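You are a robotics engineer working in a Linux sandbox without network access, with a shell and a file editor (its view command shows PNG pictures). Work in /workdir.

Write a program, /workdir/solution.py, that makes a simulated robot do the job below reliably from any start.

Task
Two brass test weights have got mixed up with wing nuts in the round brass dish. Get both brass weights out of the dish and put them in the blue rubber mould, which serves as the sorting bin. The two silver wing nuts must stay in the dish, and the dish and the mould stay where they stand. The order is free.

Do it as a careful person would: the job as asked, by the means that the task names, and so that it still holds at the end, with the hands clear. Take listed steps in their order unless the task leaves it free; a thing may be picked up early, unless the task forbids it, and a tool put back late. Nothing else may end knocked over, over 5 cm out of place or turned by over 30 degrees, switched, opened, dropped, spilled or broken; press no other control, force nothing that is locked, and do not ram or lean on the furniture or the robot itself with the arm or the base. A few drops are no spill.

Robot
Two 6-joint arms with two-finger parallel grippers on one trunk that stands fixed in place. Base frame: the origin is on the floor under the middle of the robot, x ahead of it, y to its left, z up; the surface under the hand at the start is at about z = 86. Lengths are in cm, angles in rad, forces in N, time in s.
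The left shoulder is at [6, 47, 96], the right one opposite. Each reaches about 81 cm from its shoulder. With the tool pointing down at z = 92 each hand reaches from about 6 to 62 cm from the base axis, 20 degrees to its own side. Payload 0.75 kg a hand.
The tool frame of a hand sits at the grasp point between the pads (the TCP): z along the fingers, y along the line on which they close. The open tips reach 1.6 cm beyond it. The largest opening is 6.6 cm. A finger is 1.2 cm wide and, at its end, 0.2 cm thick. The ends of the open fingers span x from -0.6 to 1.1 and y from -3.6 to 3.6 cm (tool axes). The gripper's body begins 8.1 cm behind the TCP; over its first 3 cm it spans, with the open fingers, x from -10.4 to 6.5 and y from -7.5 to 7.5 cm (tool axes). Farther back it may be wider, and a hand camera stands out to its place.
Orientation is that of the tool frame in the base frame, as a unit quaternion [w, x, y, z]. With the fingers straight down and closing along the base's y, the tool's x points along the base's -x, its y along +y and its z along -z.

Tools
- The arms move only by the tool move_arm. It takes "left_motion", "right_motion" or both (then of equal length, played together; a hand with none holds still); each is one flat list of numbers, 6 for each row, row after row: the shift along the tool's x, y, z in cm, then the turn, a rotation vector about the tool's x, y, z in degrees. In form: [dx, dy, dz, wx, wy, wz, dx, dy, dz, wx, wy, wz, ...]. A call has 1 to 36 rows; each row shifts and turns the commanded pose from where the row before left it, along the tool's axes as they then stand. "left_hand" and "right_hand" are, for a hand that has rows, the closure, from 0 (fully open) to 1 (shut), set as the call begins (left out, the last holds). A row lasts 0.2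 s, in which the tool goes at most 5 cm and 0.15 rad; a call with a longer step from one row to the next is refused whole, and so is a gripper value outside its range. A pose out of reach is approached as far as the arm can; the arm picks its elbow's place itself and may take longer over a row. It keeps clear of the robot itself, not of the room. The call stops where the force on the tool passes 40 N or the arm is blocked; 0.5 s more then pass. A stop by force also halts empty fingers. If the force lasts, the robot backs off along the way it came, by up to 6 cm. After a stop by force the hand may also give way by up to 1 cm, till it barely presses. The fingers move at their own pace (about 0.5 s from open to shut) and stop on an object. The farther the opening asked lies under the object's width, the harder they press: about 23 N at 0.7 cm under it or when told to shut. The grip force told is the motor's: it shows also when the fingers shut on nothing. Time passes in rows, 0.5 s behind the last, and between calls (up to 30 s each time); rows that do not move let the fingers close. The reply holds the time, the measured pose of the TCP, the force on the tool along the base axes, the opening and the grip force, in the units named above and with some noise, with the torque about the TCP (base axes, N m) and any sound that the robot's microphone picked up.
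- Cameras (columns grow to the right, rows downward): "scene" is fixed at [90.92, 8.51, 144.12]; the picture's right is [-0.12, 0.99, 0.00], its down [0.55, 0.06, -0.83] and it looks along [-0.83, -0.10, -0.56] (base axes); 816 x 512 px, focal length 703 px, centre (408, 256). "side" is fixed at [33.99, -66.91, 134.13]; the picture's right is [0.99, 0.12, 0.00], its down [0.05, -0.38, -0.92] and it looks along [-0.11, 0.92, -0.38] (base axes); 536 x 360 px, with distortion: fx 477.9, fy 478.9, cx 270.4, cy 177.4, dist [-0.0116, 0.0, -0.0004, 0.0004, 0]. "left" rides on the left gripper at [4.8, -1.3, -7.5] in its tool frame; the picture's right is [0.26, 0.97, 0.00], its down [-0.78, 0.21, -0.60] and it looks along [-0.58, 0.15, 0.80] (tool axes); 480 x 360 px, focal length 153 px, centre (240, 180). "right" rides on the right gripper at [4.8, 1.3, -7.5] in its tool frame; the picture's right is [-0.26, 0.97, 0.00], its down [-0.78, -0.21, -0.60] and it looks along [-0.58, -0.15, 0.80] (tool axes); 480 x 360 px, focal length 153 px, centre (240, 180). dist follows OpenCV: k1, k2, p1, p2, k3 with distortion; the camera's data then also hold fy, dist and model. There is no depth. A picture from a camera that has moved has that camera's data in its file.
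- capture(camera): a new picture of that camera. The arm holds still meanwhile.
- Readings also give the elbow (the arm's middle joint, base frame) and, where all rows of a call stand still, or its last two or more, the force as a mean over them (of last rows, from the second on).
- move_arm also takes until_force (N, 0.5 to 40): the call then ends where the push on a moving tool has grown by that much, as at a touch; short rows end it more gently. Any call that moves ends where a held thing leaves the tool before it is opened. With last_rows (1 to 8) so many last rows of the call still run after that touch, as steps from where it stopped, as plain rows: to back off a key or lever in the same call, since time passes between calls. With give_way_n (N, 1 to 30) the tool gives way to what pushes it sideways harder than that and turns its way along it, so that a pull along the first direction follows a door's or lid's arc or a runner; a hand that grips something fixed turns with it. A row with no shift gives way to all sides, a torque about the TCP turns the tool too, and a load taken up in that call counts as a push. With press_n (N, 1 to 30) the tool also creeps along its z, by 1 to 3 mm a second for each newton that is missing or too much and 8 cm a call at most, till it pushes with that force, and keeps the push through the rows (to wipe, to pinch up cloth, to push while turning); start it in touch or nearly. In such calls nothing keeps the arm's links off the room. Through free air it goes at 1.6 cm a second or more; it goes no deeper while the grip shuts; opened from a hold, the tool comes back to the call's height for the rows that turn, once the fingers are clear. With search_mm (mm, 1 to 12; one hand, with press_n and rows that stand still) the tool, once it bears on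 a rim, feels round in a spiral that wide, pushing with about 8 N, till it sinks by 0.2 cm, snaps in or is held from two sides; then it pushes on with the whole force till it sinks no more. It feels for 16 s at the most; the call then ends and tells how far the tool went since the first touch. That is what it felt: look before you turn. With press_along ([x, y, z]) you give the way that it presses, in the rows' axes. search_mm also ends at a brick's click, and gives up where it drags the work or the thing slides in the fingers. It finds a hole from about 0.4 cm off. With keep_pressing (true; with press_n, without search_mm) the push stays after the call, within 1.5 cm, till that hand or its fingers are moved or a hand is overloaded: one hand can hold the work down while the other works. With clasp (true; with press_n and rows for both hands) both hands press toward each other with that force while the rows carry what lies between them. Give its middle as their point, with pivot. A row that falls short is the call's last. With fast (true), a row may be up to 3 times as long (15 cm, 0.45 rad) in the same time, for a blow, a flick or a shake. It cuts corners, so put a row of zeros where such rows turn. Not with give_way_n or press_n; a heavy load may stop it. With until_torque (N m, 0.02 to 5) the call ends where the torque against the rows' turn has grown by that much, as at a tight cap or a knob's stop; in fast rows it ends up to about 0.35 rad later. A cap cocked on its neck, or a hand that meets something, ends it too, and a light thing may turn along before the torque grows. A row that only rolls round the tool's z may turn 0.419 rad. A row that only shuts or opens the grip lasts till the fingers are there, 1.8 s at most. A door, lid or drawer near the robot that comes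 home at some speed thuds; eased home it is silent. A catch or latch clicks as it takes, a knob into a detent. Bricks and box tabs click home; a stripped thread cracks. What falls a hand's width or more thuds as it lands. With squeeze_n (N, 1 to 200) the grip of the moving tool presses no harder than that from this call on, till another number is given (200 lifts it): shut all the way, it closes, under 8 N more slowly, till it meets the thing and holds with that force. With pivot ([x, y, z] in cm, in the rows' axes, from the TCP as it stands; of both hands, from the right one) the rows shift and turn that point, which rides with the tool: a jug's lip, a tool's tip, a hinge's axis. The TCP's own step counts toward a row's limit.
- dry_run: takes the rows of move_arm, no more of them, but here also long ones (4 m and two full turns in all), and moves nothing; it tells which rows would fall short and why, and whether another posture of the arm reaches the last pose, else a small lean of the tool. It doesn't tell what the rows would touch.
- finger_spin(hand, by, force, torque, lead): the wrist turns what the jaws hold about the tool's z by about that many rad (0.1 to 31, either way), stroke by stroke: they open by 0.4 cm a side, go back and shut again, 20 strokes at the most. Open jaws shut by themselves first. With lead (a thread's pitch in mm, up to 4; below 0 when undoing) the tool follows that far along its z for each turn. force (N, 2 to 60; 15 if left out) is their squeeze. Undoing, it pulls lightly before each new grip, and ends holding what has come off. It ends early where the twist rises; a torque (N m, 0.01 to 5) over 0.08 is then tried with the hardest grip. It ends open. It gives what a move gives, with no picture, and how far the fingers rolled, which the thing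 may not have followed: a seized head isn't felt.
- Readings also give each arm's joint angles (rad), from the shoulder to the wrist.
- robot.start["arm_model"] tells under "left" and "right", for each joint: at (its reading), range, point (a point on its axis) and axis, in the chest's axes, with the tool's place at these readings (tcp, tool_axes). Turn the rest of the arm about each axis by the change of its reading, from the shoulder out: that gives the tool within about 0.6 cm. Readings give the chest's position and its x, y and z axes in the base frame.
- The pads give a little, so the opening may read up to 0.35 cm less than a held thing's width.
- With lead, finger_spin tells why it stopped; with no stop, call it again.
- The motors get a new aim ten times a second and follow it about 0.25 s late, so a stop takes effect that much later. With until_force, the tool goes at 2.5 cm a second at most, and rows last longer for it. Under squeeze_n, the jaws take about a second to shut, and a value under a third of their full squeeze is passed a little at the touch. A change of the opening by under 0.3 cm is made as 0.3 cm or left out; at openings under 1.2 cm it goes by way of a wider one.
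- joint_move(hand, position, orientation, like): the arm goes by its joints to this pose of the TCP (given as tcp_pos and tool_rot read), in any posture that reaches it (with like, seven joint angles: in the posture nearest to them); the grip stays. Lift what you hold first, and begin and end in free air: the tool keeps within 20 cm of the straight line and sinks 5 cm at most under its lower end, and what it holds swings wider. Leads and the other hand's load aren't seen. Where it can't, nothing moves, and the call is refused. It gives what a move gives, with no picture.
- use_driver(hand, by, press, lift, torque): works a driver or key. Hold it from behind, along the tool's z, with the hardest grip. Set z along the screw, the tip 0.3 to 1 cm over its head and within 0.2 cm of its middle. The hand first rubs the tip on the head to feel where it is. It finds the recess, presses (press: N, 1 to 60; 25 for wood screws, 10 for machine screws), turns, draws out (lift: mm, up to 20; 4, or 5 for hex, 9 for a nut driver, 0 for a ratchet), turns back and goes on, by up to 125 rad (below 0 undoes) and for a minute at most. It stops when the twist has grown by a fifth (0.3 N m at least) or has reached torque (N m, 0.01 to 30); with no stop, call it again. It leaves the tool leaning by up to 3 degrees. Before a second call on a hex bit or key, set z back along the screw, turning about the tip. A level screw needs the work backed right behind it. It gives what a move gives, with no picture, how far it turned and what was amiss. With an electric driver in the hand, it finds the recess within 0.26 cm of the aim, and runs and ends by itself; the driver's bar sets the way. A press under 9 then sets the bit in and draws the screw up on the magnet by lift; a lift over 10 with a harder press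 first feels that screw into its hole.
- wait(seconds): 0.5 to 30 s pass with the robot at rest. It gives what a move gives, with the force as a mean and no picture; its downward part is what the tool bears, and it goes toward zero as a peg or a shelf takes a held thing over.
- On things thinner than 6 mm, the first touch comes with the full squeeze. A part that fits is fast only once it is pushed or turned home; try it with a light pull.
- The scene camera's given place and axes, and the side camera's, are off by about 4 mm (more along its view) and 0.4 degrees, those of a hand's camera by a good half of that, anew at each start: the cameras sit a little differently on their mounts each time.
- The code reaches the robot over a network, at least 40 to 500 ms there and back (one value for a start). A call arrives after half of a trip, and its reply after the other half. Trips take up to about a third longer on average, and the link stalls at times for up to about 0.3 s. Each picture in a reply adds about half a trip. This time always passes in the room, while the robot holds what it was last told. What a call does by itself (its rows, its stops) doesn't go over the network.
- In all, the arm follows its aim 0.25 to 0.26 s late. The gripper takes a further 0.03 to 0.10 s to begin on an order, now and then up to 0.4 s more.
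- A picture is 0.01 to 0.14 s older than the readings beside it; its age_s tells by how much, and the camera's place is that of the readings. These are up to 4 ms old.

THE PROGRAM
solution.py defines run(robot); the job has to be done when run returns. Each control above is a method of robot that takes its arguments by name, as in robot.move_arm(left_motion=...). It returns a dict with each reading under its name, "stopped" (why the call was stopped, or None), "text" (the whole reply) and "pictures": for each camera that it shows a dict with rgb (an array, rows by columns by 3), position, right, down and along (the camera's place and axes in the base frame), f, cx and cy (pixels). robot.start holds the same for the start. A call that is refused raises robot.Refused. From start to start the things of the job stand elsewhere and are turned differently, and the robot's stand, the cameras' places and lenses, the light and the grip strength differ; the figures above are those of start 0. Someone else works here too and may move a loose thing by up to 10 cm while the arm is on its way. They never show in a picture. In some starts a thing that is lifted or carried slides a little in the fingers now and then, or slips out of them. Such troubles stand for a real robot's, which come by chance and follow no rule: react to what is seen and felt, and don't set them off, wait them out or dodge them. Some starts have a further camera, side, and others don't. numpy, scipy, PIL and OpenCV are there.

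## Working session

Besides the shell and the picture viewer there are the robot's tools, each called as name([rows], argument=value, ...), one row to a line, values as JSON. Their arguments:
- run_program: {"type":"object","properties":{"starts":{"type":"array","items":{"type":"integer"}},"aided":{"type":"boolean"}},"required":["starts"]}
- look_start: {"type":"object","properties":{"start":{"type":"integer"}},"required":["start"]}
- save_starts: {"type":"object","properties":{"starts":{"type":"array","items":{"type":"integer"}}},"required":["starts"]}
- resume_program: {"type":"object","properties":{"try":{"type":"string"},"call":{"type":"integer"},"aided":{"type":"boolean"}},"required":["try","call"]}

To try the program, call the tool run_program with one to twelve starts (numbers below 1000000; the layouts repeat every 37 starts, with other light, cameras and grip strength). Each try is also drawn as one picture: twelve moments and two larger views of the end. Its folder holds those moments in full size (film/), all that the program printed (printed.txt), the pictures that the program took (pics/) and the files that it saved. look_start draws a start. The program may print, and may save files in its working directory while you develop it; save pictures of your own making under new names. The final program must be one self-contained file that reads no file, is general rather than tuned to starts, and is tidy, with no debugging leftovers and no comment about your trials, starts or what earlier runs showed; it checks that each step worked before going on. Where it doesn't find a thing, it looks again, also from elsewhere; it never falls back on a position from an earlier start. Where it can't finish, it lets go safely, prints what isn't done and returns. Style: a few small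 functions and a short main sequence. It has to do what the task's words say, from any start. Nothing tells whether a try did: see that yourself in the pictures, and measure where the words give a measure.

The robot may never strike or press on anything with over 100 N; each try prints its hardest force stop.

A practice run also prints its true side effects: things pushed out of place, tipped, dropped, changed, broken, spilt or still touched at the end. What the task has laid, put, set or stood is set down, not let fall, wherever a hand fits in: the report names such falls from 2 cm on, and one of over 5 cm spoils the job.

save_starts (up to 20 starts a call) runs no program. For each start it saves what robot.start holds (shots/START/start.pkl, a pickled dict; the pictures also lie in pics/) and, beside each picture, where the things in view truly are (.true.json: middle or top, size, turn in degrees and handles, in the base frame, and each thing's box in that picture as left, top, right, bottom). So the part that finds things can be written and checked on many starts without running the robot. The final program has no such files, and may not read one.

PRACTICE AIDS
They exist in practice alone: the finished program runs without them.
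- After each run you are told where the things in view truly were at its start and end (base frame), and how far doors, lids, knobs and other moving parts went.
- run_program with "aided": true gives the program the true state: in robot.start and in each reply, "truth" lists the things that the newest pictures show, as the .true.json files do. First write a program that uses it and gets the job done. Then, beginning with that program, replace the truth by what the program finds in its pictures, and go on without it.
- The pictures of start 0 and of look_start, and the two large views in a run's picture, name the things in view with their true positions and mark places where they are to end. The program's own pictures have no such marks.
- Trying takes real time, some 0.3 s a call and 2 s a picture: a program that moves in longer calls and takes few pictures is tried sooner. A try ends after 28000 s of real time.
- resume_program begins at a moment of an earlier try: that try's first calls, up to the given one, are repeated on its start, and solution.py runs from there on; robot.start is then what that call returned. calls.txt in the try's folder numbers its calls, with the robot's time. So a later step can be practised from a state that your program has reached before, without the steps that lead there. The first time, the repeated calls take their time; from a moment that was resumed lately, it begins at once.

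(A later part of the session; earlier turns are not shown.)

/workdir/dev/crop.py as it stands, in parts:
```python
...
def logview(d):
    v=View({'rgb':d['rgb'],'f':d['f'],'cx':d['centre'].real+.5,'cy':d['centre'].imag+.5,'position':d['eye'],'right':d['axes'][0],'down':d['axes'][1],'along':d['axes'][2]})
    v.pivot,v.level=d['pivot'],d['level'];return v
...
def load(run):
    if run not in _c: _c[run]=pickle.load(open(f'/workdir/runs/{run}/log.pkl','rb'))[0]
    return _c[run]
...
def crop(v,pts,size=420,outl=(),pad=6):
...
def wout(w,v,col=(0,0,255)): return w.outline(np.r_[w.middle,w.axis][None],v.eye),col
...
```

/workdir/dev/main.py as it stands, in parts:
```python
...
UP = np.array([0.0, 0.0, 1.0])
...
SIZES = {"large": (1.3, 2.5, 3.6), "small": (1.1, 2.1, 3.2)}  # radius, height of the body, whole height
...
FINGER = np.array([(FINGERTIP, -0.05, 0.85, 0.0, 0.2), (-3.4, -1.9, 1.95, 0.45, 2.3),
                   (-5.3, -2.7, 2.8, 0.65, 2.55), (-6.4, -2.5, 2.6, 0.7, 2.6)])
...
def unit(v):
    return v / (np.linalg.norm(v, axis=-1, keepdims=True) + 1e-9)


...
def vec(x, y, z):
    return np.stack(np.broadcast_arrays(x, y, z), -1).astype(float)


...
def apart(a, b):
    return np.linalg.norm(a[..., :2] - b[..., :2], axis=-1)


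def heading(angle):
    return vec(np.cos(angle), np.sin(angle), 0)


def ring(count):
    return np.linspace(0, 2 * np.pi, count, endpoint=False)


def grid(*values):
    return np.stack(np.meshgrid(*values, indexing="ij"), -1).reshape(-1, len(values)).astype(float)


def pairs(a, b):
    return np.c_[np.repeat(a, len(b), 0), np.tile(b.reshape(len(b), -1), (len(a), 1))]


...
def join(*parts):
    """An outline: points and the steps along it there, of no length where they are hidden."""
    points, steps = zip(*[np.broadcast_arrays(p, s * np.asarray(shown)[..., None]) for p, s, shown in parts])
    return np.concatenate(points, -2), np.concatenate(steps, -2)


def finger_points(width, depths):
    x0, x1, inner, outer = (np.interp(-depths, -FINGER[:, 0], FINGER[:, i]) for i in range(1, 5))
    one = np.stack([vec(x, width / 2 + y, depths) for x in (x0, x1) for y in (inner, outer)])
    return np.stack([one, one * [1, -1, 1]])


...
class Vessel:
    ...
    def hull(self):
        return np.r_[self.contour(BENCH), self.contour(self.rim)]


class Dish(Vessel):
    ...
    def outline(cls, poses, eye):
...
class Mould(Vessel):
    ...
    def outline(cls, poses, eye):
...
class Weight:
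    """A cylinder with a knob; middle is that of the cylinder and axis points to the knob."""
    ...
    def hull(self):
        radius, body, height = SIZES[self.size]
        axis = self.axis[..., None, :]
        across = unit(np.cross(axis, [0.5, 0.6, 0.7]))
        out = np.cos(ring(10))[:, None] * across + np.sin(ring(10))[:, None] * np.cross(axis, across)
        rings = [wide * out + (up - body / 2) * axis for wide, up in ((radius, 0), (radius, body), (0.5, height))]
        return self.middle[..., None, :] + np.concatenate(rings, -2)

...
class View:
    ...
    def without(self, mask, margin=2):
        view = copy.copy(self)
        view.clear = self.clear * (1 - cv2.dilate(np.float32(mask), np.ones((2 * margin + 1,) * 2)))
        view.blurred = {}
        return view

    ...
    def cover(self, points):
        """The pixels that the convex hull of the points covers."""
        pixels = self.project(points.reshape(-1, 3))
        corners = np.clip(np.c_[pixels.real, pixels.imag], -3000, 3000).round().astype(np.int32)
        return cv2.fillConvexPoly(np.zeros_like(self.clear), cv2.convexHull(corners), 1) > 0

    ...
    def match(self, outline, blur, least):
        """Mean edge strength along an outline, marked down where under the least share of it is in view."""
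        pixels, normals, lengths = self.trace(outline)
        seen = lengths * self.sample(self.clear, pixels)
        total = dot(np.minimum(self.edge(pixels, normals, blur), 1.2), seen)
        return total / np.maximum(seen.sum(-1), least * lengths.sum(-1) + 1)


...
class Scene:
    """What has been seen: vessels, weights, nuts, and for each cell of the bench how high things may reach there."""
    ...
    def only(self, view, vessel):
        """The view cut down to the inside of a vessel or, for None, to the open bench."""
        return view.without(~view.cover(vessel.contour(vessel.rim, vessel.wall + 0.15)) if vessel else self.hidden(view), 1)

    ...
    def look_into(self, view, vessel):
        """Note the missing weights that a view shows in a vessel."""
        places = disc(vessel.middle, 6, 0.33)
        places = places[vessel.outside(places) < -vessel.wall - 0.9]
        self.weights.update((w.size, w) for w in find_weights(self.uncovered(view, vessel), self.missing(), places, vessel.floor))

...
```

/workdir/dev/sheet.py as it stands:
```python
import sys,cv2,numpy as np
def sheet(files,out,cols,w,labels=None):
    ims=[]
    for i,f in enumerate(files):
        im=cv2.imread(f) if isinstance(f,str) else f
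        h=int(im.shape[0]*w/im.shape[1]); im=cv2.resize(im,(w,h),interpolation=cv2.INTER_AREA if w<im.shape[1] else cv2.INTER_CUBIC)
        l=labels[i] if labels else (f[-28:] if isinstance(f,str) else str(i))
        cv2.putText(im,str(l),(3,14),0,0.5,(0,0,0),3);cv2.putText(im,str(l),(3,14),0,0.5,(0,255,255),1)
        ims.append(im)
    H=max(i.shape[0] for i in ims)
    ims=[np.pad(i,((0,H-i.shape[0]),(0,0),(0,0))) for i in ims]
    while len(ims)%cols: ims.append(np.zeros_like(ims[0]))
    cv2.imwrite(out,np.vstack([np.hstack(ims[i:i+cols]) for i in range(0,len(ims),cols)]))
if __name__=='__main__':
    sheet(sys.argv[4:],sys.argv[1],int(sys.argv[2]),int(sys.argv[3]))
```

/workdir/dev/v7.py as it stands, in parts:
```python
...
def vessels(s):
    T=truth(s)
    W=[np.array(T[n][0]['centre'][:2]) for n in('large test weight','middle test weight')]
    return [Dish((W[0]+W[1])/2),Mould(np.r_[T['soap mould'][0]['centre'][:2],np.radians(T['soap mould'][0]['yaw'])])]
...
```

run_program(starts=[4,5], aided=true)

```text
start 4: the program ran to its end; ended at 191 s after 110 calls; force stops 0; side effects: none; picture: runs/018_start4/film.png
truly, at the start (base frame, cm): middle test weight middle [54.6, -3.1, 88.0], turned 3.0 degrees; soap mould middle [47.6, 14.3, 88.5], turned 16.0 degrees; large test weight middle [49.8, -7.3, 88.2], turned 3.0 degrees; wing nut middle [49.6, -2.8, 87.2], turned 3.0 degrees; diesel injector middle [45.8, 32.6, 92.5], turned 3.0 degrees; brass dish middle [52.2, -5.2, 88.9], turned 3.0 degrees; workshop rag middle [46.7, -28.1, 86.1], its own corners [[39.9, -37.8, 86.1], [54.6, -36.5, 86.1], [53.2, -18.9, 86.1], [38.5, -20.1, 86.2]], 100% lying open; diesel injector middle [45.6, 36.6, 92.5], turned 3.0 degrees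; wing nut middle [54.8, -7.6, 87.2], turned 3.0 degrees; diesel injector middle [45.5, 40.6, 92.5], turned 3.0 degrees; injector rack middle [45.5, 38.6, 88.0], turned 3.0 degrees; diesel injector middle [45.3, 44.6, 92.5], turned 3.0 degrees; vice crank middle [32.6, -52.1, 94.3], turned to 0.0 degrees (shut 0.0, open 360.0)
truly, at the end (base frame, cm): middle test weight middle [41.2, -6.5, 87.1], turned 65.0 degrees; soap mould middle [47.6, 14.3, 88.5], turned 16.0 degrees; large test weight middle [55.1, -5.9, 87.7], turned -68.0 degrees; brass dish middle [53.0, -4.8, 88.9], turned 0.0 degrees; wing nut middle [55.5, -7.9, 87.2], turned 1.0 degrees; wing nut middle [50.3, -2.4, 87.2], turned 0.0 degrees; battery charger switch middle [72.4, -4.3, 90.5], turned to -0.0 degrees (shut 0.0, open 70.0); workshop rag middle [46.7, -28.1, 86.1], its own corners [[39.9, -37.8, 86.1], [54.6, -36.5, 86.1], [53.2, -18.9, 86.1], [38.5, -20.1, 86.2]], 100% lying open; blow booth door middle [67.7, -29.7, 97.7], turned to 0.0 degrees (shut 0.0, open 105.0); diesel injector middle [45.8, 32.6, 92.5], turned 3.0 degrees; diesel injector middle [45.6, 36.6, 92.5], turned 3.0 degrees; diesel injector middle [45.5, 40.6, 92.5], turned 3.0 degrees; diesel injector middle [45.3, 44.6, 92.5], turned 3.0 degrees; injector rack middle [45.5, 38.6, 88.0], turned 3.0 degrees; rusty pipe nipple middle [43.7, 58.3, 87.3], turned 93.0 degrees; rusty coach bolt middle [42.9, 64.0, 86.9], turned 93.0 degrees
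truly, parts that move: vice crank turns from 0 (shut) to 360 (open) degrees: 0 at the start, 0 to 0 on the way, 0 at the end; bench vice jaw slides from 0 (shut) to 56 (open) mm: 0 at the start, 0 to 0 on the way, 0 at the end; battery charger switch turns from 0 (shut) to 70 (open) degrees: -0 at the start, -0 to -0 on the way, -0 at the end; blow booth door turns from 0 (shut) to 105 (open) degrees: 0 at the start, 0 to 0 on the way, 0 at the end; injector tester pump lever turns from 0 (shut) to 40 (open) degrees: -0 at the start, -0 to -0 on the way, -0 at the end
[{'name': 'middle test weight', 'centre': [41.2, -6.5, 87.1], 'size': [2.2, 2.2, 3.2], 'yaw': 65.0, 'tilt': 90, 'foot_top_z': [85.8, 88.4]}, {'name': 'large test weight', 'centre': [55.1, -5.9, 87.7], 'size': [2.6, 2.6, 3.6], 'yaw': -68.0, 'tilt': 90, 'foot_top_z': [86.2, 89.2]}]

start 5: the program ran to its end; ended at 155 s after 99 calls; force stops 0; side effects: wing nuts was pushed out of place; picture: runs/018_start5/film.png
truly, at the start (base frame, cm): middle test weight middle [46.9, -7.1, 88.0], turned -6.0 degrees; soap mould middle [54.2, 3.6, 88.5], turned 163.0 degrees; large test weight middle [41.6, -10.6, 88.2], turned -6.0 degrees; brass dish middle [44.2, -8.8, 88.9], turned -6.0 degrees; wing nut middle [42.0, -6.1, 87.2], turned -6.0 degrees; wing nut middle [46.5, -11.6, 87.2], turned -6.0 degrees; diesel injector middle [48.5, 22.8, 92.5], turned -6.0 degrees; workshop rag middle [40.6, -37.4, 86.1], its own corners [[32.4, -45.9, 86.1], [47.1, -46.8, 86.1], [48.4, -29.2, 86.1], [33.6, -28.3, 86.2]], 100% lying open; diesel injector middle [48.9, 26.8, 92.5], turned -6.0 degrees; diesel injector middle [49.3, 30.8, 92.5], turned -6.0 degrees; injector rack middle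 [49.1, 28.8, 88.0], turned -6.0 degrees; diesel injector middle [49.7, 34.7, 92.5], turned -6.0 degrees; blow booth door middle [61.1, -42.0, 97.7], turned to 0.0 degrees (shut 0.0, open 105.0); battery charger switch middle [69.4, -17.5, 90.5], turned to -0.0 degrees (shut 0.0, open 70.0)
truly, at the end (base frame, cm): middle test weight middle [43.3, -5.7, 87.5], turned 120.0 degrees; soap mould middle [54.2, 3.6, 88.5], turned 163.0 degrees; large test weight middle [40.0, -10.2, 87.7], turned -31.0 degrees; brass dish middle [44.2, -8.8, 88.9], turned -6.0 degrees; wing nut middle [46.5, -11.6, 87.2], turned -6.0 degrees; wing nut middle [41.0, -4.5, 87.2], turned 36.0 degrees; workshop rag middle [40.6, -37.4, 86.1], its own corners [[32.4, -45.9, 86.1], [47.1, -46.8, 86.1], [48.4, -29.2, 86.1], [33.6, -28.3, 86.2]], 100% lying open; diesel injector middle [49.3, 30.8, 92.5], turned -6.0 degrees; battery charger switch middle [69.4, -17.5, 90.5], turned to -0.0 degrees (shut 0.0, open 70.0); diesel injector middle [48.9, 26.8, 92.5], turned -6.0 degrees; diesel injector middle [49.7, 34.7, 92.5], turned -6.0 degrees; diesel injector middle [48.5, 22.8, 92.5], turned -6.0 degrees; injector rack middle [49.1, 28.8, 88.0], turned -6.0 degrees; rusty pipe nipple middle [50.1, 48.6, 87.3], turned 84.0 degrees; blow booth door middle [61.1, -42.0, 97.7], turned to 0.0 degrees (shut 0.0, open 105.0); rusty coach bolt middle [50.1, 54.3, 86.9], turned 84.0 degrees
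truly, parts that move: blow booth door turns from 0 (shut) to 105 (open) degrees: 0 at the start, 0 to 0 on the way, 0 at the end; battery charger switch turns from 0 (shut) to 70 (open) degrees: -0 at the start, -0 to -0 on the way, -0 at the end; vice crank turns from 0 (shut) to 360 (open) degrees: 0 at the start, 0 to 0 on the way, 0 at the end; bench vice jaw slides from 0 (shut) to 56 (open) mm: 0 at the start, 0 to 0 on the way, 0 at the end; injector tester pump lever turns from 0 (shut) to 40 (open) degrees: -0 at the start, -0 to -0 on the way, -0 at the end
[{'name': 'middle test weight', 'centre': [43.3, -5.7, 87.5], 'size': [2.2, 2.2, 3.2], 'yaw': 120.0, 'tilt': 90, 'foot_top_z': [86.2, 88.9]}, {'name': 'large test weight', 'centre': [40.0, -10.2, 87.7], 'size': [2.6, 2.6, 3.6], 'yaw': -31.0, 'tilt': 90, 'foot_top_z': [86.2, 89.2]}]
```

run_program(starts=[8,11,14,17,18,10], aided=true)

```text
start 8: the program ran to its end; ended at 159 s after 103 calls; force stops 0; side effects: none; picture: runs/019_start8/film.png
truly, at the start (base frame, cm): middle test weight middle [38.1, -10.0, 88.0], turned 6.0 degrees; soap mould middle [31.3, 9.9, 88.5], turned 64.0 degrees; large test weight middle [33.6, -14.5, 88.2], turned 6.0 degrees; wing nut middle [38.6, -14.5, 87.2], turned 6.0 degrees; brass dish middle [35.8, -12.3, 88.9], turned 6.0 degrees; workshop rag middle [42.1, -34.4, 86.1], its own corners [[35.8, -44.4, 86.1], [50.4, -42.3, 86.1], [48.1, -24.8, 86.1], [33.5, -26.9, 86.2]], 100% lying open; wing nut middle [33.1, -10.0, 87.2], turned 6.0 degrees; diesel injector middle [37.6, 26.1, 92.5], turned 6.0 degrees; diesel injector middle [37.2, 30.1, 92.5], turned 6.0 degrees; blow booth door middle [63.1, -34.7, 97.7], turned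 to 0.0 degrees (shut 0.0, open 105.0); diesel injector middle [36.8, 34.1, 92.5], turned 6.0 degrees; injector rack middle [37.0, 32.1, 88.0], turned 6.0 degrees; bench vice jaw middle [40.7, -58.0, 94.3], slid to 0.0 (shut 0.0, open 5.6); diesel injector middle [36.4, 38.1, 92.5], turned 6.0 degrees; vice crank middle [29.4, -59.2, 94.3], turned to 0.0 degrees (shut 0.0, open 360.0); injector tester pump lever middle [63.9, 26.8, 109.9], turned to -0.0 degrees (shut 0.0, open 40.0)
truly, at the end (base frame, cm): middle test weight middle [43.1, 4.9, 87.1], turned 170.0 degrees; soap mould middle [31.3, 9.9, 88.5], turned 64.0 degrees; large test weight middle [38.4, -10.5, 87.7], turned -25.0 degrees; brass dish middle [35.8, -12.3, 88.9], turned 6.0 degrees; wing nut middle [38.6, -14.5, 87.2], turned 7.0 degrees; wing nut middle [33.1, -10.0, 87.2], turned 6.0 degrees; diesel injector middle [36.8, 34.1, 92.5], turned 6.0 degrees; diesel injector middle [36.4, 38.1, 92.5], turned 6.0 degrees; diesel injector middle [37.2, 30.1, 92.5], turned 6.0 degrees; diesel injector middle [37.6, 26.1, 92.5], turned 6.0 degrees; injector rack middle [37.0, 32.1, 88.0], turned 6.0 degrees; workshop rag middle [42.1, -34.4, 86.1], its own corners [[35.8, -44.4, 86.1], [50.4, -42.3, 86.1], [48.1, -24.8, 86.1], [33.5, -26.9, 86.2]], 100% lying open; battery charger switch middle [66.3, -9.1, 90.5], turned to -0.0 degrees (shut 0.0, open 70.0); rusty pipe nipple middle [34.0, 51.7, 87.3], turned 96.0 degrees; rusty coach bolt middle [32.8, 57.3, 86.9], turned 96.0 degrees; blow booth door middle [63.1, -34.7, 97.7], turned to 0.0 degrees (shut 0.0, open 105.0)
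truly, parts that move: blow booth door turns from 0 (shut) to 105 (open) degrees: 0 at the start, 0 to 0 on the way, 0 at the end; bench vice jaw slides from 0 (shut) to 56 (open) mm: 0 at the start, 0 to 0 on the way, 0 at the end; vice crank turns from 0 (shut) to 360 (open) degrees: 0 at the start, 0 to 0 on the way, 0 at the end; injector tester pump lever turns from 0 (shut) to 40 (open) degrees: -0 at the start, -0 to -0 on the way, -0 at the end; battery charger switch turns from 0 (shut) to 70 (open) degrees: -0 at the start, -0 to -0 on the way, -0 at the end
[{'name': 'middle test weight', 'centre': [43.1, 4.9, 87.1], 'size': [2.2, 2.2, 3.2], 'yaw': 170.0, 'tilt': 90, 'foot_top_z': [85.6, 88.6]}, {'name': 'large test weight', 'centre': [38.4, -10.5, 87.7], 'size': [2.6, 2.6, 3.6], 'yaw': -25.0, 'tilt': 90, 'foot_top_z': [86.2, 89.2]}]

start 11: the program ran to its end; ended at 163 s after 98 calls; force stops 0; side effects: none; picture: runs/019_start11/film.png
truly, at the start (base frame, cm): middle test weight middle [42.2, -15.9, 88.0], turned -1.0 degrees; soap mould middle [50.6, 3.9, 88.5], turned 96.0 degrees; large test weight middle [37.2, -19.8, 88.2], turned -1.0 degrees; wing nut middle [42.2, -20.4, 87.2], turned -1.0 degrees; brass dish middle [39.7, -17.8, 88.9], turned -1.0 degrees; workshop rag middle [44.2, -40.5, 86.1], its own corners [[36.8, -49.8, 86.1], [51.6, -49.4, 86.1], [51.3, -31.7, 86.1], [36.5, -32.1, 86.2]], 100% lying open; wing nut middle [37.2, -15.3, 87.2], turned -1.0 degrees; diesel injector middle [46.8, 20.1, 92.5], turned -1.0 degrees; blow booth door middle [65.1, -43.3, 97.7], turned to 0.0 degrees (shut 0.0, open 105.0); diesel injector middle [46.9, 24.1, 92.5], turned -1.0 degrees; diesel injector middle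 [46.9, 28.1, 92.5], turned -1.0 degrees; injector rack middle [46.9, 26.1, 88.0], turned -1.0 degrees; bench vice jaw middle [40.1, -63.8, 94.3], slid to 0.0 (shut 0.0, open 5.6); diesel injector middle [47.0, 32.1, 92.5], turned -1.0 degrees; vice crank middle [28.7, -63.7, 94.3], turned to 0.0 degrees (shut 0.0, open 360.0); battery charger switch middle [71.2, -18.3, 90.5], turned to -0.0 degrees (shut 0.0, open 70.0)
truly, at the end (base frame, cm): middle test weight middle [42.2, -17.1, 88.0], turned 23.0 degrees; soap mould middle [50.6, 3.9, 88.5], turned 96.0 degrees; large test weight middle [38.4, -18.2, 88.2], turned -6.0 degrees; brass dish middle [39.7, -17.8, 88.9], turned -1.0 degrees; wing nut middle [37.2, -15.3, 87.2], turned -1.0 degrees; wing nut middle [42.2, -20.4, 87.2], turned -1.0 degrees; workshop rag middle [44.2, -40.5, 86.1], its own corners [[36.8, -49.8, 86.1], [51.6, -49.4, 86.1], [51.3, -31.7, 86.1], [36.5, -32.1, 86.2]], 100% lying open; diesel injector middle [47.0, 32.1, 92.5], turned -1.0 degrees; diesel injector middle [46.9, 28.1, 92.5], turned -1.0 degrees; diesel injector middle [46.9, 24.1, 92.5], turned -1.0 degrees; diesel injector middle [46.8, 20.1, 92.5], turned -1.0 degrees; injector rack middle [46.9, 26.1, 88.0], turned -1.0 degrees; rusty pipe nipple middle [46.2, 45.9, 87.3], turned 89.0 degrees; battery charger switch middle [71.2, -18.3, 90.5], turned to -0.0 degrees (shut 0.0, open 70.0); rusty coach bolt middle [45.7, 51.6, 86.9], turned 89.0 degrees; blow booth door middle [65.1, -43.3, 97.7], turned to 0.0 degrees (shut 0.0, open 105.0)
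truly, parts that move: blow booth door turns from 0 (shut) to 105 (open) degrees: 0 at the start, 0 to 0 on the way, 0 at the end; bench vice jaw slides from 0 (shut) to 56 (open) mm: 0 at the start, 0 to 0 on the way, 0 at the end; vice crank turns from 0 (shut) to 360 (open) degrees: 0 at the start, 0 to 0 on the way, 0 at the end; battery charger switch turns from 0 (shut) to 70 (open) degrees: -0 at the start, -0 to -0 on the way, -0 at the end; injector tester pump lever turns from 0 (shut) to 40 (open) degrees: -0 at the start, -0 to -0 on the way, -0 at the end; pressure pipe union turns from 0 (shut) to 85 (open) degrees: 85 at the start, 85 to 85 on the way, 85 at the end
[{'name': 'middle test weight', 'centre': [42.2, -17.1, 88.0], 'size': [2.2, 2.2, 3.2], 'yaw': 23.0, 'tilt': 0, 'foot_top_z': [86.4, 89.6]}, {'name': 'large test weight', 'centre': [38.4, -18.2, 88.2], 'size': [2.6, 2.6, 3.6], 'yaw': -6.0, 'tilt': 0, 'foot_top_z': [86.4, 90.0]}]

start 14: the program ran to its end; ended at 172 s after 100 calls; force stops 0; side effects: wing nuts was pushed out of place; picture: runs/019_start14/film.png
truly, at the start (base frame, cm): middle test weight middle [41.3, -12.9, 88.0], turned -2.0 degrees; soap mould middle [36.7, 3.2, 88.5], turned -155.0 degrees; large test weight middle [36.2, -16.7, 88.2], turned -2.0 degrees; workshop rag middle [41.3, -37.6, 86.1], its own corners [[33.8, -46.6, 86.1], [48.5, -46.6, 86.1], [48.6, -28.9, 86.1], [33.9, -29.0, 86.2]], 100% lying open; wing nut middle [41.2, -17.4, 87.2], turned -2.0 degrees; brass dish middle [38.8, -14.8, 88.9], turned -2.0 degrees; diesel injector middle [45.4, 23.0, 92.5], turned -2.0 degrees; wing nut middle [36.4, -12.2, 87.2], turned -2.0 degrees; diesel injector middle [45.5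, 27.0, 92.5], turned -2.0 degrees; blow booth door middle [62.2, -40.9, 97.7], turned to 0.0 degrees (shut 0.0, open 105.0); diesel injector middle [45.7, 31.0, 92.5], turned -2.0 degrees; injector rack middle [45.6, 29.0, 88.0], turned -2.0 degrees; bench vice jaw middle [36.7, -60.8, 94.3], slid to 0.0 (shut 0.0, open 5.6); vice crank middle [25.3, -60.3, 94.3], turned to 0.0 degrees (shut 0.0, open 360.0); diesel injector middle [45.8, 35.0, 92.5], turned -2.0 degrees; battery charger switch middle [68.9, -15.9, 90.5], turned to -0.0 degrees (shut 0.0, open 70.0)
truly, at the end (base frame, cm): middle test weight middle [40.0, -13.8, 87.5], turned 106.0 degrees; soap mould middle [36.7, 3.2, 88.5], turned -155.0 degrees; large test weight middle [35.0, -13.5, 87.7], turned -133.0 degrees; wing nut middle [36.6, -10.9, 87.2], turned -40.0 degrees; brass dish middle [38.8, -14.8, 88.9], turned -2.0 degrees; wing nut middle [41.2, -17.4, 87.2], turned -2.0 degrees; diesel injector middle [45.7, 31.0, 92.5], turned -2.0 degrees; diesel injector middle [45.8, 35.0, 92.5], turned -2.0 degrees; workshop rag middle [41.3, -37.6, 86.1], its own corners [[33.8, -46.6, 86.1], [48.5, -46.6, 86.1], [48.6, -28.9, 86.1], [33.9, -29.0, 86.2]], 100% lying open; diesel injector middle [45.5, 27.0, 92.5], turned -2.0 degrees; diesel injector middle [45.4, 23.0, 92.5], turned -2.0 degrees; injector rack middle [45.6, 29.0, 88.0], turned -2.0 degrees; rusty pipe nipple middle [45.4, 48.8, 87.3], turned 88.0 degrees; battery charger switch middle [68.9, -15.9, 90.5], turned to -0.0 degrees (shut 0.0, open 70.0); rusty coach bolt middle [45.0, 54.5, 86.9], turned 88.0 degrees; blow booth door middle [62.2, -40.9, 97.7], turned to 0.0 degrees (shut 0.0, open 105.0)
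truly, parts that move: blow booth door turns from 0 (shut) to 105 (open) degrees: 0 at the start, 0 to 0 on the way, 0 at the end; bench vice jaw slides from 0 (shut) to 56 (open) mm: 0 at the start, 0 to 0 on the way, 0 at the end; vice crank turns from 0 (shut) to 360 (open) degrees: 0 at the start, 0 to 0 on the way, 0 at the end; battery charger switch turns from 0 (shut) to 70 (open) degrees: -0 at the start, -0 to -0 on the way, -0 at the end; injector tester pump lever turns from 0 (shut) to 40 (open) degrees: -0 at the start, -0 to -0 on the way, -0 at the end
[{'name': 'middle test weight', 'centre': [40.0, -13.8, 87.5], 'size': [2.2, 2.2, 3.2], 'yaw': 106.0, 'tilt': 90, 'foot_top_z': [86.0, 89.0]}, {'name': 'large test weight', 'centre': [35.0, -13.5, 87.7], 'size': [2.6, 2.6, 3.6], 'yaw': -133.0, 'tilt': 90, 'foot_top_z': [85.9, 89.5]}]

start 17: the program ran to its end; ended at 152 s after 98 calls; force stops 0; side effects: wing nuts was pushed out of place; picture: runs/019_start17/film.png
truly, at the start (base frame, cm): middle test weight middle [58.8, -15.3, 88.0], turned -2.0 degrees; soap mould middle [49.5, 6.2, 88.5], turned -60.0 degrees; large test weight middle [53.7, -19.1, 88.2], turned -2.0 degrees; diesel injector middle [47.7, 21.2, 92.5], turned -2.0 degrees; diesel injector middle [47.8, 25.2, 92.5], turned -2.0 degrees; diesel injector middle [48.0, 29.2, 92.5], turned -2.0 degrees; injector rack middle [47.9, 27.2, 88.0], turned -2.0 degrees; workshop rag middle [43.5, -39.3, 86.1], its own corners [[35.9, -48.4, 86.1], [50.6, -48.3, 86.1], [50.8, -30.7, 86.1], [36.0, -30.7, 86.2]], 100% lying open; diesel injector middle [48.1, 33.2, 92.5], turned -2.0 degrees; wing nut middle [53.9, -14.6, 87.2], turned -2.0 degrees; brass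 dish middle [56.3, -17.2, 88.9], turned -2.0 degrees; wing nut middle [58.7, -19.7, 87.2], turned -2.0 degrees; blow booth door middle [64.3, -42.7, 97.7], turned to 0.0 degrees (shut 0.0, open 105.0)
truly, at the end (base frame, cm): middle test weight middle [59.8, -16.9, 87.5], turned -161.0 degrees; soap mould middle [49.5, 6.2, 88.5], turned -60.0 degrees; large test weight middle [39.1, -10.1, 87.3], turned -20.0 degrees; brass dish middle [56.3, -17.2, 88.9], turned -2.0 degrees; wing nut middle [58.7, -19.8, 87.2], turned -2.0 degrees; diesel injector middle [48.1, 33.2, 92.5], turned -2.0 degrees; diesel injector middle [48.0, 29.2, 92.5], turned -2.0 degrees; diesel injector middle [47.8, 25.2, 92.5], turned -2.0 degrees; diesel injector middle [47.7, 21.2, 92.5], turned -2.0 degrees; workshop rag middle [43.5, -39.3, 86.1], its own corners [[35.9, -48.4, 86.1], [50.6, -48.3, 86.1], [50.8, -30.7, 86.1], [36.0, -30.7, 86.2]], 100% lying open; injector rack middle [47.9, 27.2, 88.0], turned -2.0 degrees; battery charger switch middle [71.1, -17.7, 90.5], turned to -0.0 degrees (shut 0.0, open 70.0); rusty pipe nipple middle [47.7, 47.0, 87.3], turned 88.0 degrees; rusty coach bolt middle [47.3, 52.8, 86.9], turned 88.0 degrees; blow booth door middle [64.3, -42.7, 97.7], turned to 0.0 degrees (shut 0.0, open 105.0); rusty hinge strap middle [48.1, 59.2, 86.4], turned 88.0 degrees
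truly, parts that move: blow booth door turns from 0 (shut) to 105 (open) degrees: 0 at the start, 0 to 0 on the way, 0 at the end; vice crank turns from 0 (shut) to 360 (open) degrees: 0 at the start, 0 to 0 on the way, 0 at the end; bench vice jaw slides from 0 (shut) to 56 (open) mm: 0 at the start, 0 to 0 on the way, 0 at the end; battery charger switch turns from 0 (shut) to 70 (open) degrees: -0 at the start, -0 to -0 on the way, -0 at the end; injector tester pump lever turns from 0 (shut) to 40 (open) degrees: -0 at the start, -0 to -0 on the way, -0 at the end; pressure pipe union turns from 0 (shut) to 85 (open) degrees: 85 at the start, 85 to 85 on the way, 85 at the end
[{'name': 'middle test weight', 'centre': [59.8, -16.9, 87.5], 'size': [2.2, 2.2, 3.2], 'yaw': -161.0, 'tilt': 90, 'foot_top_z': [86.2, 88.8]}, {'name': 'large test weight', 'centre': [39.1, -10.1, 87.3], 'size': [2.6, 2.6, 3.6], 'yaw': -20.0, 'tilt': 90, 'foot_top_z': [85.5, 89.1]}]

start 18: the program ran to its end; ended at 192 s after 97 calls; force stops 0; side effects: wing nuts was pushed out of place; picture: runs/019_start18/film.png
truly, at the start (base frame, cm): middle test weight middle [40.3, -11.4, 88.0], turned -3.0 degrees; soap mould middle [38.3, 1.2, 88.5], turned -30.0 degrees; large test weight middle [35.1, -15.2, 88.2], turned -3.0 degrees; brass dish middle [37.7, -13.3, 88.9], turned -3.0 degrees; wing nut middle [40.1, -15.9, 87.2], turned -3.0 degrees; wing nut middle [35.3, -10.7, 87.2], turned -3.0 degrees; workshop rag middle [41.1, -36.1, 86.1], its own corners [[33.4, -45.1, 86.1], [48.1, -45.2, 86.1], [48.4, -27.5, 86.1], [33.7, -27.5, 86.2]], 100% lying open; diesel injector middle [45.7, 24.4, 92.5], turned -3.0 degrees; diesel injector middle [45.9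, 28.4, 92.5], turned -3.0 degrees; blow booth door middle [61.8, -39.6, 97.7], turned to 0.0 degrees (shut 0.0, open 105.0); diesel injector middle [46.1, 32.4, 92.5], turned -3.0 degrees; injector rack middle [46.0, 30.4, 88.0], turned -3.0 degrees; bench vice jaw middle [36.2, -59.3, 94.3], slid to 0.0 (shut 0.0, open 5.6); vice crank middle [24.8, -58.7, 94.3], turned to 0.0 degrees (shut 0.0, open 360.0); diesel injector middle [46.3, 36.4, 92.5], turned -3.0 degrees; battery charger switch middle [68.8, -14.8, 90.5], turned to -0.0 degrees (shut 0.0, open 70.0)
truly, at the end (base frame, cm): middle test weight middle [53.9, 3.9, 87.6], turned -2.0 degrees; soap mould middle [38.3, 1.2, 88.5], turned -29.0 degrees; large test weight middle [39.2, -16.3, 87.7], turned -149.0 degrees; brass dish middle [37.7, -13.3, 88.9], turned -3.0 degrees; wing nut middle [41.1, -15.3, 87.2], turned -41.0 degrees; wing nut middle [35.3, -10.7, 87.2], turned -3.0 degrees; workshop rag middle [41.1, -36.1, 86.1], its own corners [[33.4, -45.1, 86.1], [48.1, -45.2, 86.1], [48.4, -27.5, 86.1], [33.7, -27.5, 86.2]], 100% lying open; diesel injector middle [46.1, 32.4, 92.5], turned -3.0 degrees; diesel injector middle [46.3, 36.4, 92.5], turned -3.0 degrees; diesel injector middle [45.9, 28.4, 92.5], turned -3.0 degrees; diesel injector middle [45.7, 24.4, 92.5], turned -3.0 degrees; injector rack middle [46.0, 30.4, 88.0], turned -3.0 degrees; battery charger switch middle [68.8, -14.8, 90.5], turned to -0.0 degrees (shut 0.0, open 70.0); blow booth door middle [61.8, -39.6, 97.7], turned to 0.0 degrees (shut 0.0, open 105.0); rusty pipe nipple middle [45.9, 50.2, 87.3], turned 87.0 degrees; rusty coach bolt middle [45.6, 55.9, 86.9], turned 87.0 degrees
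truly, parts that move: blow booth door turns from 0 (shut) to 105 (open) degrees: 0 at the start, 0 to 0 on the way, 0 at the end; bench vice jaw slides from 0 (shut) to 56 (open) mm: 0 at the start, 0 to 0 on the way, 0 at the end; vice crank turns from 0 (shut) to 360 (open) degrees: 0 at the start, 0 to 0 on the way, 0 at the end; battery charger switch turns from 0 (shut) to 70 (open) degrees: -0 at the start, -0 to -0 on the way, -0 at the end; injector tester pump lever turns from 0 (shut) to 40 (open) degrees: -0 at the start, -0 to -0 on the way, -0 at the end; pressure pipe union turns from 0 (shut) to 85 (open) degrees: 85 at the start, 85 to 85 on the way, 85 at the end
harness: the weight slipped out
[{'name': 'middle test weight', 'centre': [53.9, 3.9, 87.6], 'size': [2.2, 2.2, 3.2], 'yaw': -2.0, 'tilt': 0, 'foot_top_z': [86.0, 89.2]}, {'name': 'large test weight', 'centre': [39.2, -16.3, 87.7], 'size': [2.6, 2.6, 3.6], 'yaw': -149.0, 'tilt': 90, 'foot_top_z': [86.2, 89.2]}]

start 10: the program ran to its end; ended at 165 s after 111 calls; force stops 0; side effects: none; picture: runs/019_start10/film.png
truly, at the start (base frame, cm): middle test weight middle [64.2, -5.1, 88.0], turned 5.0 degrees; soap mould middle [53.9, 6.6, 88.5], turned 172.0 degrees; large test weight middle [59.6, -9.5, 88.2], turned 5.0 degrees; diesel injector middle [42.2, 29.0, 92.5], turned 5.0 degrees; diesel injector middle [41.8, 33.0, 92.5], turned 5.0 degrees; diesel injector middle [41.4, 37.0, 92.5], turned 5.0 degrees; workshop rag middle [46.0, -31.6, 86.1], its own corners [[39.7, -41.5, 86.1], [54.3, -39.6, 86.1], [52.1, -22.0, 86.1], [37.5, -24.0, 86.2]], 100% lying open; injector rack middle [41.6, 35.0, 88.0], turned 5.0 degrees; diesel injector middle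 [41.1, 41.0, 92.5], turned 5.0 degrees; wing nut middle [59.2, -5.1, 87.2], turned 5.0 degrees; brass dish middle [61.9, -7.3, 88.9], turned 5.0 degrees
truly, at the end (base frame, cm): middle test weight middle [64.1, -6.5, 88.0], turned -19.0 degrees; soap mould middle [53.9, 6.6, 88.5], turned 172.0 degrees; large test weight middle [56.0, -16.3, 87.8], turned -42.0 degrees; brass dish middle [61.7, -7.2, 88.9], turned 7.0 degrees; wing nut middle [64.5, -9.4, 87.2], turned 8.0 degrees; wing nut middle [58.9, -5.1, 87.2], turned 7.0 degrees; battery charger switch middle [70.5, -6.5, 90.5], turned to -0.0 degrees (shut 0.0, open 70.0); blow booth door middle [67.1, -32.1, 97.7], turned to 0.0 degrees (shut 0.0, open 105.0); workshop rag middle [46.0, -31.6, 86.1], its own corners [[39.7, -41.5, 86.1], [54.3, -39.6, 86.1], [52.1, -22.0, 86.1], [37.5, -24.0, 86.2]], 100% lying open; diesel injector middle [41.8, 33.0, 92.5], turned 5.0 degrees; diesel injector middle [41.4, 37.0, 92.5], turned 5.0 degrees; diesel injector middle [42.2, 29.0, 92.5], turned 5.0 degrees; diesel injector middle [41.1, 41.0, 92.5], turned 5.0 degrees; injector rack middle [41.6, 35.0, 88.0], turned 5.0 degrees; rusty pipe nipple middle [38.8, 54.6, 87.3], turned 95.0 degrees; rusty coach bolt middle [37.7, 60.2, 86.9], turned 95.0 degrees
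truly, parts that move: vice crank turns from 0 (shut) to 360 (open) degrees: 0 at the start, 0 to 0 on the way, 0 at the end; bench vice jaw slides from 0 (shut) to 56 (open) mm: 0 at the start, 0 to 0 on the way, 0 at the end; blow booth door turns from 0 (shut) to 105 (open) degrees: 0 at the start, 0 to 0 on the way, 0 at the end; battery charger switch turns from 0 (shut) to 70 (open) degrees: -0 at the start, -0 to -0 on the way, -0 at the end; injector tester pump lever turns from 0 (shut) to 40 (open) degrees: -0 at the start, -0 to -0 on the way, -0 at the end; blow booth air valve turns from 0 (shut) to 90 (open) degrees: 0 at the start, 0 to 0 on the way, 0 at the end
[{'name': 'middle test weight', 'centre': [64.1, -6.5, 88.0], 'size': [2.2, 2.2, 3.2], 'yaw': -19.0, 'tilt': 0, 'foot_top_z': [86.4, 89.6]}, {'name': 'large test weight', 'centre': [56.0, -16.3, 87.8], 'size': [2.6, 2.6, 3.6], 'yaw': -42.0, 'tilt': 0, 'foot_top_z': [86.0, 89.6]}]
```

```bash
cd /workdir/dev; cat > ds.py <<'E'
# labelled views of toppled weights
from crop import *
import glob,os
def mkview(e):
    v=logview(e[1])
    if e[2]:
        pos,rot=e[3]
        for f in finger_points(e[4],FINGER[:,0]): v=v.without(v.cover(pos+f@rot.T),3)
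    sc=Scene();sc.vessels={Dish:Dish(e[5][0]),Mould:Mould(e[5][1])}
    return v,sc,{'dish':sc.vessels[Dish],'mould':sc.vessels[Mould],'bench':None}[e[0]]
if __name__=='__main__':
    items=[];ims=[];L=[]
    for d in sorted(glob.glob('/workdir/runs/01[89]*')):
        data,truth=pickle.load(open(d+'/data.pkl','rb'))
        dish=np.array(truth['brass dish']['centre'])
        ws={'large':truth['large test weight'],'small':truth['middle test weight']}
        views=[(e,)+mkview(e) for e in data]
        lab={id(e):[] for e in data}
        for size,t in ws.items():
            c=np.array(t['centre'],float);r,b,h=SIZES[size]
            where='dish' if apart(c,dish)<6.8 else 'bench'
            vs=[x for x in views if x[0][0]==where]
            axes=heading(ring(72)) if t['tilt']>45 else UP[None]
            tot=0;per=[]
            offs=grid(*[np.arange(-.4,.41,.1)]*2,[0]) if where=='dish' else grid(*[np.arange(-1.5,1.51,.15)]*2,[-.3,0,.3])
            for e,v,sc,ves in vs:
                cc=c+((ves.middle-dish)*[1,1,0] if ves else 0)
                u=sc.only(v,ves);w=Weight(size,cc,UP)
                s=np.array([u.match(w.outline(pairs(cc+offs-a*(h-b)/2,a[None]),u.eye),1.0,0.6) for a in axes])
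                per.append((cc,s))
                if e[2]: tot=tot+s.max(1)
            k=np.argmax(tot);a=axes[k]
            print(d[-12:],size,where,t['yaw'],np.degrees(np.arctan2(a[1],a[0])).round(),np.round([s[k].max() for _,s in per],2))
            for (e,v,sc,ves),(cc,s) in zip(vs,per):
                w=Weight(size,cc+offs[s[k].argmax()]-a*(h-b)/2,a);lab[id(e)].append((size,w.middle,w.axis))
            for (e,v,sc,ves) in vs[-3:-1]:
                w=Weight(*lab[id(e)][-1]);ims.append(crop(v,w.hull(),210,[wout(w,v)],14));L.append(d[-7:]+size)
        items+=[(d[-11:]+':%d'%i,e,lab[id(e)]) for i,e in enumerate(data)]
    pickle.dump(items,open('ds.pkl','wb'))
    sheet(ims,'/workdir/dev/a.png',8,210,L)
E
python3 ds.py; python3 -c "
import json,glob
for f in glob.glob('../shots/0/pics/*true.json'): print([x for x in json.load(open(f))['things'] if 'nut' in x['name']])"
```

```text
s/018_start4 large dish -68.0 20.0 [0.73 0.23 0.7  0.72 0.82 0.67 0.72 0.41 0.69 0.68]
s/018_start4 small bench 65.0 155.0 [0.69 0.71 0.61]
s/018_start5 large dish -31.0 -120.0 [0.84 0.12 0.92 0.94 0.88 0.84 0.85 0.78 0.87 0.95 0.86 0.86 0.95]
s/018_start5 small dish 120.0 -150.0 [0.63 0.61 0.8  0.78 0.76 0.67 0.73 0.8  0.68 0.85 0.67 0.73 0.54]
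/019_start10 large bench -42.0 0.0 [0.87 1.04 0.93]
/019_start10 small dish -19.0 0.0 [0.83 0.13 0.76 0.84 0.77 0.9  0.79 0.21 0.79 0.9 ]
/019_start11 large dish -6.0 0.0 [0.92 0.44 0.91 0.89 0.93 0.6  0.88 0.68 0.88 0.93 0.75 0.68 0.94]
/019_start11 small dish 23.0 0.0 [0.86 0.46 0.62 0.73 0.73 0.75 0.73 0.71 0.93 0.86 0.67 0.89 1.01]
/019_start14 large dish -133.0 140.0 [0.67 0.01 0.68 0.7  0.79 0.72 0.85 0.87 0.93 0.52 0.81 0.71 0.89]
/019_start14 small dish 106.0 20.0 [-0.01  0.18  0.02  0.12 -0.03  0.08  0.11  0.12  0.78  0.65  0.77  0.83  0.96]
/019_start17 large bench -20.0 -115.0 [0.81 0.77 0.86]
/019_start17 small dish -161.0 -70.0 [0.3  0.46 0.54 0.72 0.6  0.82 0.59 0.84 0.93 0.82]
/019_start18 large dish -149.0 -65.0 [0.65 0.24 0.55 0.5  0.75 0.6  0.59 0.55 0.72 0.79]
/019_start18 small bench -2.0 0.0 [0.05 0.91 0.85]
s/019_start8 large dish -25.0 65.0 [0.68 0.54 0.85 0.88 0.72 0.85 0.67 0.8  0.42 0.63]
s/019_start8 small bench 170.0 80.0 [0.74 0.47 0.71]
[{'name': 'wing nut', 'centre': [41.6, -8.9, 87.2], 'size': [3.5, 1.6, 1.7], 'yaw': 5.0, 'tilt': 0, 'foot_top_z': [86.4, 88.1]}, {'name': 'wing nut', 'centre': [36.2, -4.3, 87.2], 'size': [3.5, 1.6, 1.7], 'yaw': 5.0, 'tilt': 0, 'foot_top_z': [86.4, 88.1], 'box': [323, 296, 345, 306]}]
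[{'name': 'wing nut', 'centre': [41.6, -8.9, 87.2], 'size': [3.5, 1.6, 1.7], 'yaw': 5.0, 'tilt': 0, 'foot_top_z': [86.4, 88.1], 'box': [292, 422, 307, 443]}, {'name': 'wing nut', 'centre': [36.2, -4.3, 87.2], 'size': [3.5, 1.6, 1.7], 'yaw': 5.0, 'tilt': 0, 'foot_top_z': [86.4, 88.1], 'box': [344, 389, 358, 420]}]
[{'name': 'wing nut', 'centre': [41.6, -8.9, 87.2], 'size': [3.5, 1.6, 1.7], 'yaw': 5.0, 'tilt': 0, 'foot_top_z': [86.4, 88.1], 'box': [286, 132, 293, 151]}, {'name': 'wing nut', 'centre': [36.2, -4.3, 87.2], 'size': [3.5, 1.6, 1.7], 'yaw': 5.0, 'tilt': 0, 'foot_top_z': [86.4, 88.1], 'box': [312, 98, 323, 120]}]
[{'name': 'wing nut', 'centre': [41.6, -8.9, 87.2], 'size': [3.5, 1.6, 1.7], 'yaw': 5.0, 'tilt': 0, 'foot_top_z': [86.4, 88.1]}, {'name': 'wing nut', 'centre': [36.2, -4.3, 87.2], 'size': [3.5, 1.6, 1.7], 'yaw': 5.0, 'tilt': 0, 'foot_top_z': [86.4, 88.1], 'box': [141, 118, 150, 131]}]
```

View /workdir/dev/a.png

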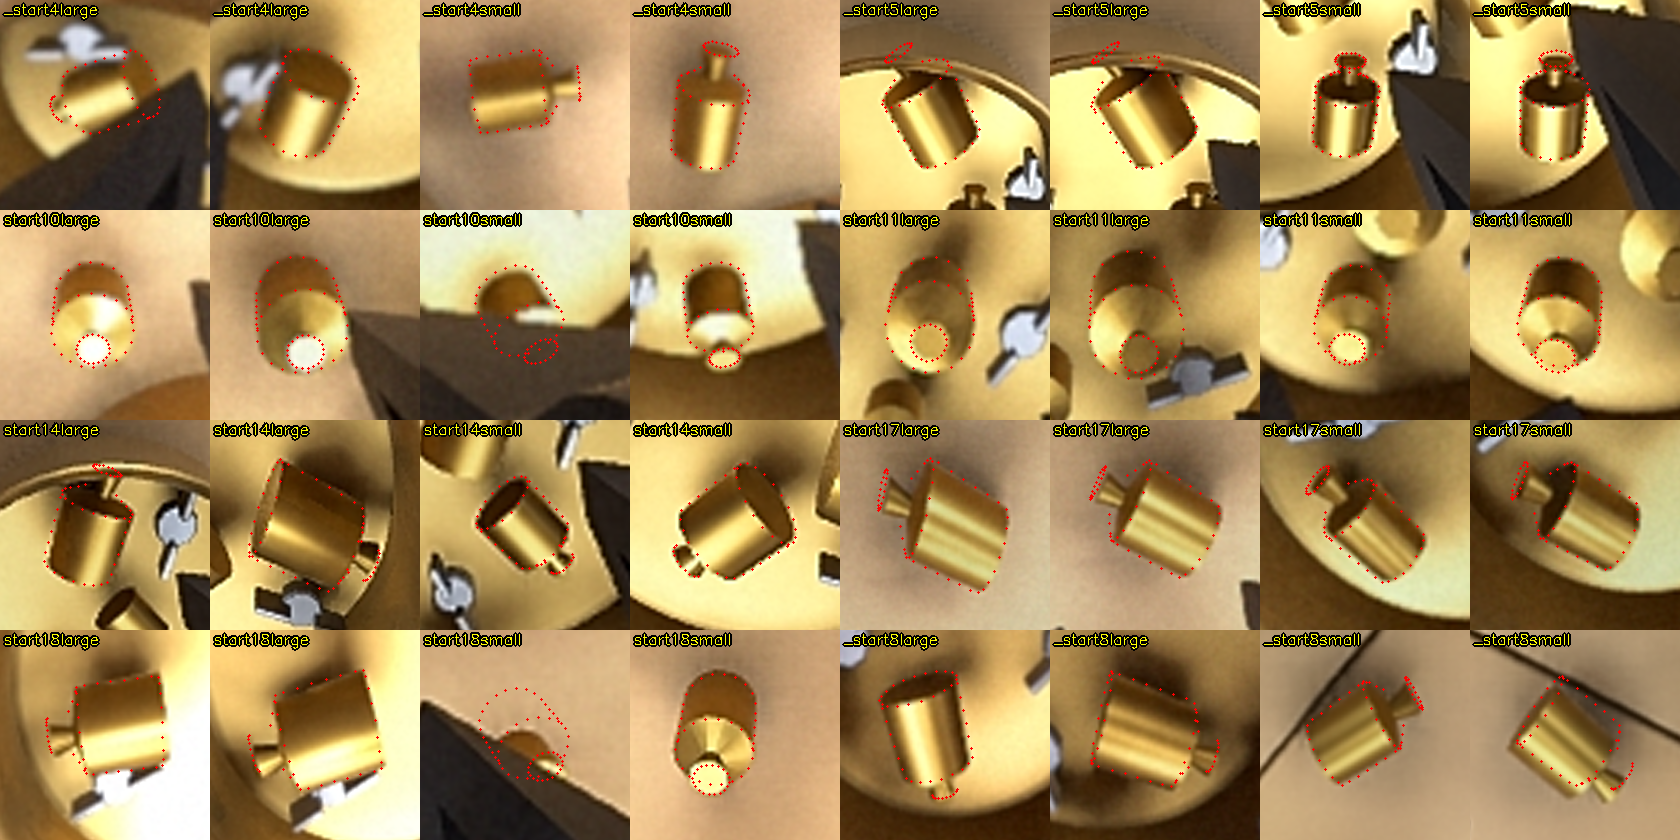

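```bash
cd /workdir/dev; python3 - <<'E'
import pickle,numpy as np
np.set_printoptions(precision=1,suppress=True)
for r in ('016_start39',):
  LOG,M=pickle.load(open(f'../runs/{r}/log.pkl','rb'))
  print(' '.join(f'{i}{l[0][0]}{l[3][0][2]:.0f}' for i,l in enumerate(LOG)))
E
cat > ds2.py <<'E'
from ds import *
items=[it for it in pickle.load(open('ds.pkl','rb')) if not it[0].startswith('016')]
def add(run,idx,labs):
    for i in idx:
        e=load(run)[i];v,sc,ves=mkview(e);out=[]
        for size,off,ax in labs:
            r,b,h=SIZES[size];ax=unit(np.array(ax,float))
            w=Weight(size,ves.middle+vec(*off,r if ax[2]<.5 else b/2),ax)
            u=sc.only(v,ves);ps=pairs(w.middle+grid(*[np.arange(-.4,.41,.1)]*2,[0]),ax[None]);s=u.match(w.outline(ps,u.eye),1.0,0.6)
            out.append((size,ps[s.argmax(),:3],ax));print(run,i,e[0],size,round(s.max(),2),(ps[s.argmax(),:3]-w.middle)[:2],end=' | ')
        print();items.append((f'{run}:{i}',e,out))
L44=('large',(-3.97,2.1),(0.1,1,0))
add('016_start44',[15,17],[L44,('small',(2.6,1.85),UP)])
add('016_start44',[21,23],[L44,('small',(-.42,-.75),(-.25,-.96,0))])
add('016_start44',[32,34,35],[L44])
add('016_start44',[30,40,43],[('small',(-1.43,-.04),(.55,-.83,0))])
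L39=('large',(-2.3,3.1),(0.78,-.62,0))
add('016_start39',[5,6],[L39,('small',(2.7,2.1),UP)])
add('016_start39',[20,21,22,24,25,26],[L39])
for s in (6,9,13,33,35,27,12,47,32,21):
    e=load(f'016_start{s}')[0];v,sc,ves=mkview(e);sc.look_into(v,ves)
    items.append((f'016_start{s}:0',e,[(w.size,w.middle,w.axis) for w in sc.weights.values()]));print(s,len(sc.weights),end='; ')
    e=load(f'016_start{s}')[-1];v,sc,ves=mkview(e);sc.look_into(v,ves)
    items.append((f'016_start{s}:-1',e,[(w.size,w.middle,w.axis) for w in sc.weights.values()]));print(len(sc.weights))
pickle.dump(items,open('ds.pkl','wb'))
E
python3 ds2.py
```

```text
0d99 1d96 2d93 3d91 4d90 5d99 6d95 7d92 8d90 9d89 10d99 11m99 12d96 13d92 14d90 15d89 16m97 17m93 18m92 19m99 20d95 21d93 22d99 23m99 24d96 25d93 26d99 27m99 28d96 29d92 30d99 31m99 32d97 33d93 34d99 35m99 36d97 37d99 38m99 39d96 40d92 41d99 42m99 43d95 44d91 45d89 46d88 47d95 48d91 49d89 50d102 51d95 52d91 53d102 54m102 55d99 56m99 57m95 58m91 59m89 60m88 61d95 62d91 63d89 64d101 65d95 66d91 67d89 68d88 69d102 70d98 71m99 72d95 73d91 74d89 75d88 76m95 77m92 78m90 79m102 80m95 81m91 82m89 83m88 84m102 85m99 86d99 87m102 88m102 89m102 90m94 91m91 92m89 93m88 94m102 95m99 96d99 97m102 98m94 99m91 100m89 101m88 102m102 103m98 104m95 105m91 106m89 107m88 108m102 109m99 110m95 111m91 112m89 113m89 114m94 115m92 116m91 117m100
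016_start44 15 dish large 0.57 [ 0.  -0.2] | 016_start44 15 dish small 0.83 [-0.1 -0.1] | 
016_start44 17 dish large 0.03 [0.  0.3] | 016_start44 17 dish small 0.95 [0.  0.1] | 
016_start44 21 dish large 0.61 [-0.1 -0.2] | 016_start44 21 dish small 0.73 [0. 0.] | 
016_start44 23 dish large 0.71 [-0.1 -0.1] | 016_start44 23 dish small 0.74 [-0.4  0.1] | 
016_start44 32 dish large 0.6 [-0.2 -0.1] | 
016_start44 34 dish large 0.87 [ 0.1 -0.1] | 
016_start44 35 dish large 0.91 [ 0.1 -0.1] | 
016_start44 30 mould small 0.62 [ 0. -0.] | 
016_start44 40 mould small 0.47 [-0.2 -0.2] | 
016_start44 43 mould small 0.52 [-0.4 -0.3] | 
016_start39 5 dish large 0.67 [-0.3  0. ] | 016_start39 5 dish small 0.81 [-0.3  0. ] | 
016_start39 6 dish large 0.79 [-0.2  0. ] | 016_start39 6 dish small 0.91 [-0.2 -0.1] | 
016_start39 20 dish large 0.63 [-0.2 -0.1] | 
016_start39 21 dish large 0.55 [-0.1  0.1] | 
016_start39 22 dish large 0.63 [-0.3  0. ] | 
016_start39 24 dish large 0.64 [-0.2  0. ] | 
016_start39 25 dish large 0.56 [-0.2  0. ] | 
016_start39 26 dish large 0.65 [-0.3  0. ] | 
6 2; 2
9 2; 2
13 2; 2
33 2; 2
35 2; 2
27 2; 2
12 2; 2
47 2; 2
32 2; 2
21 2; 2
```

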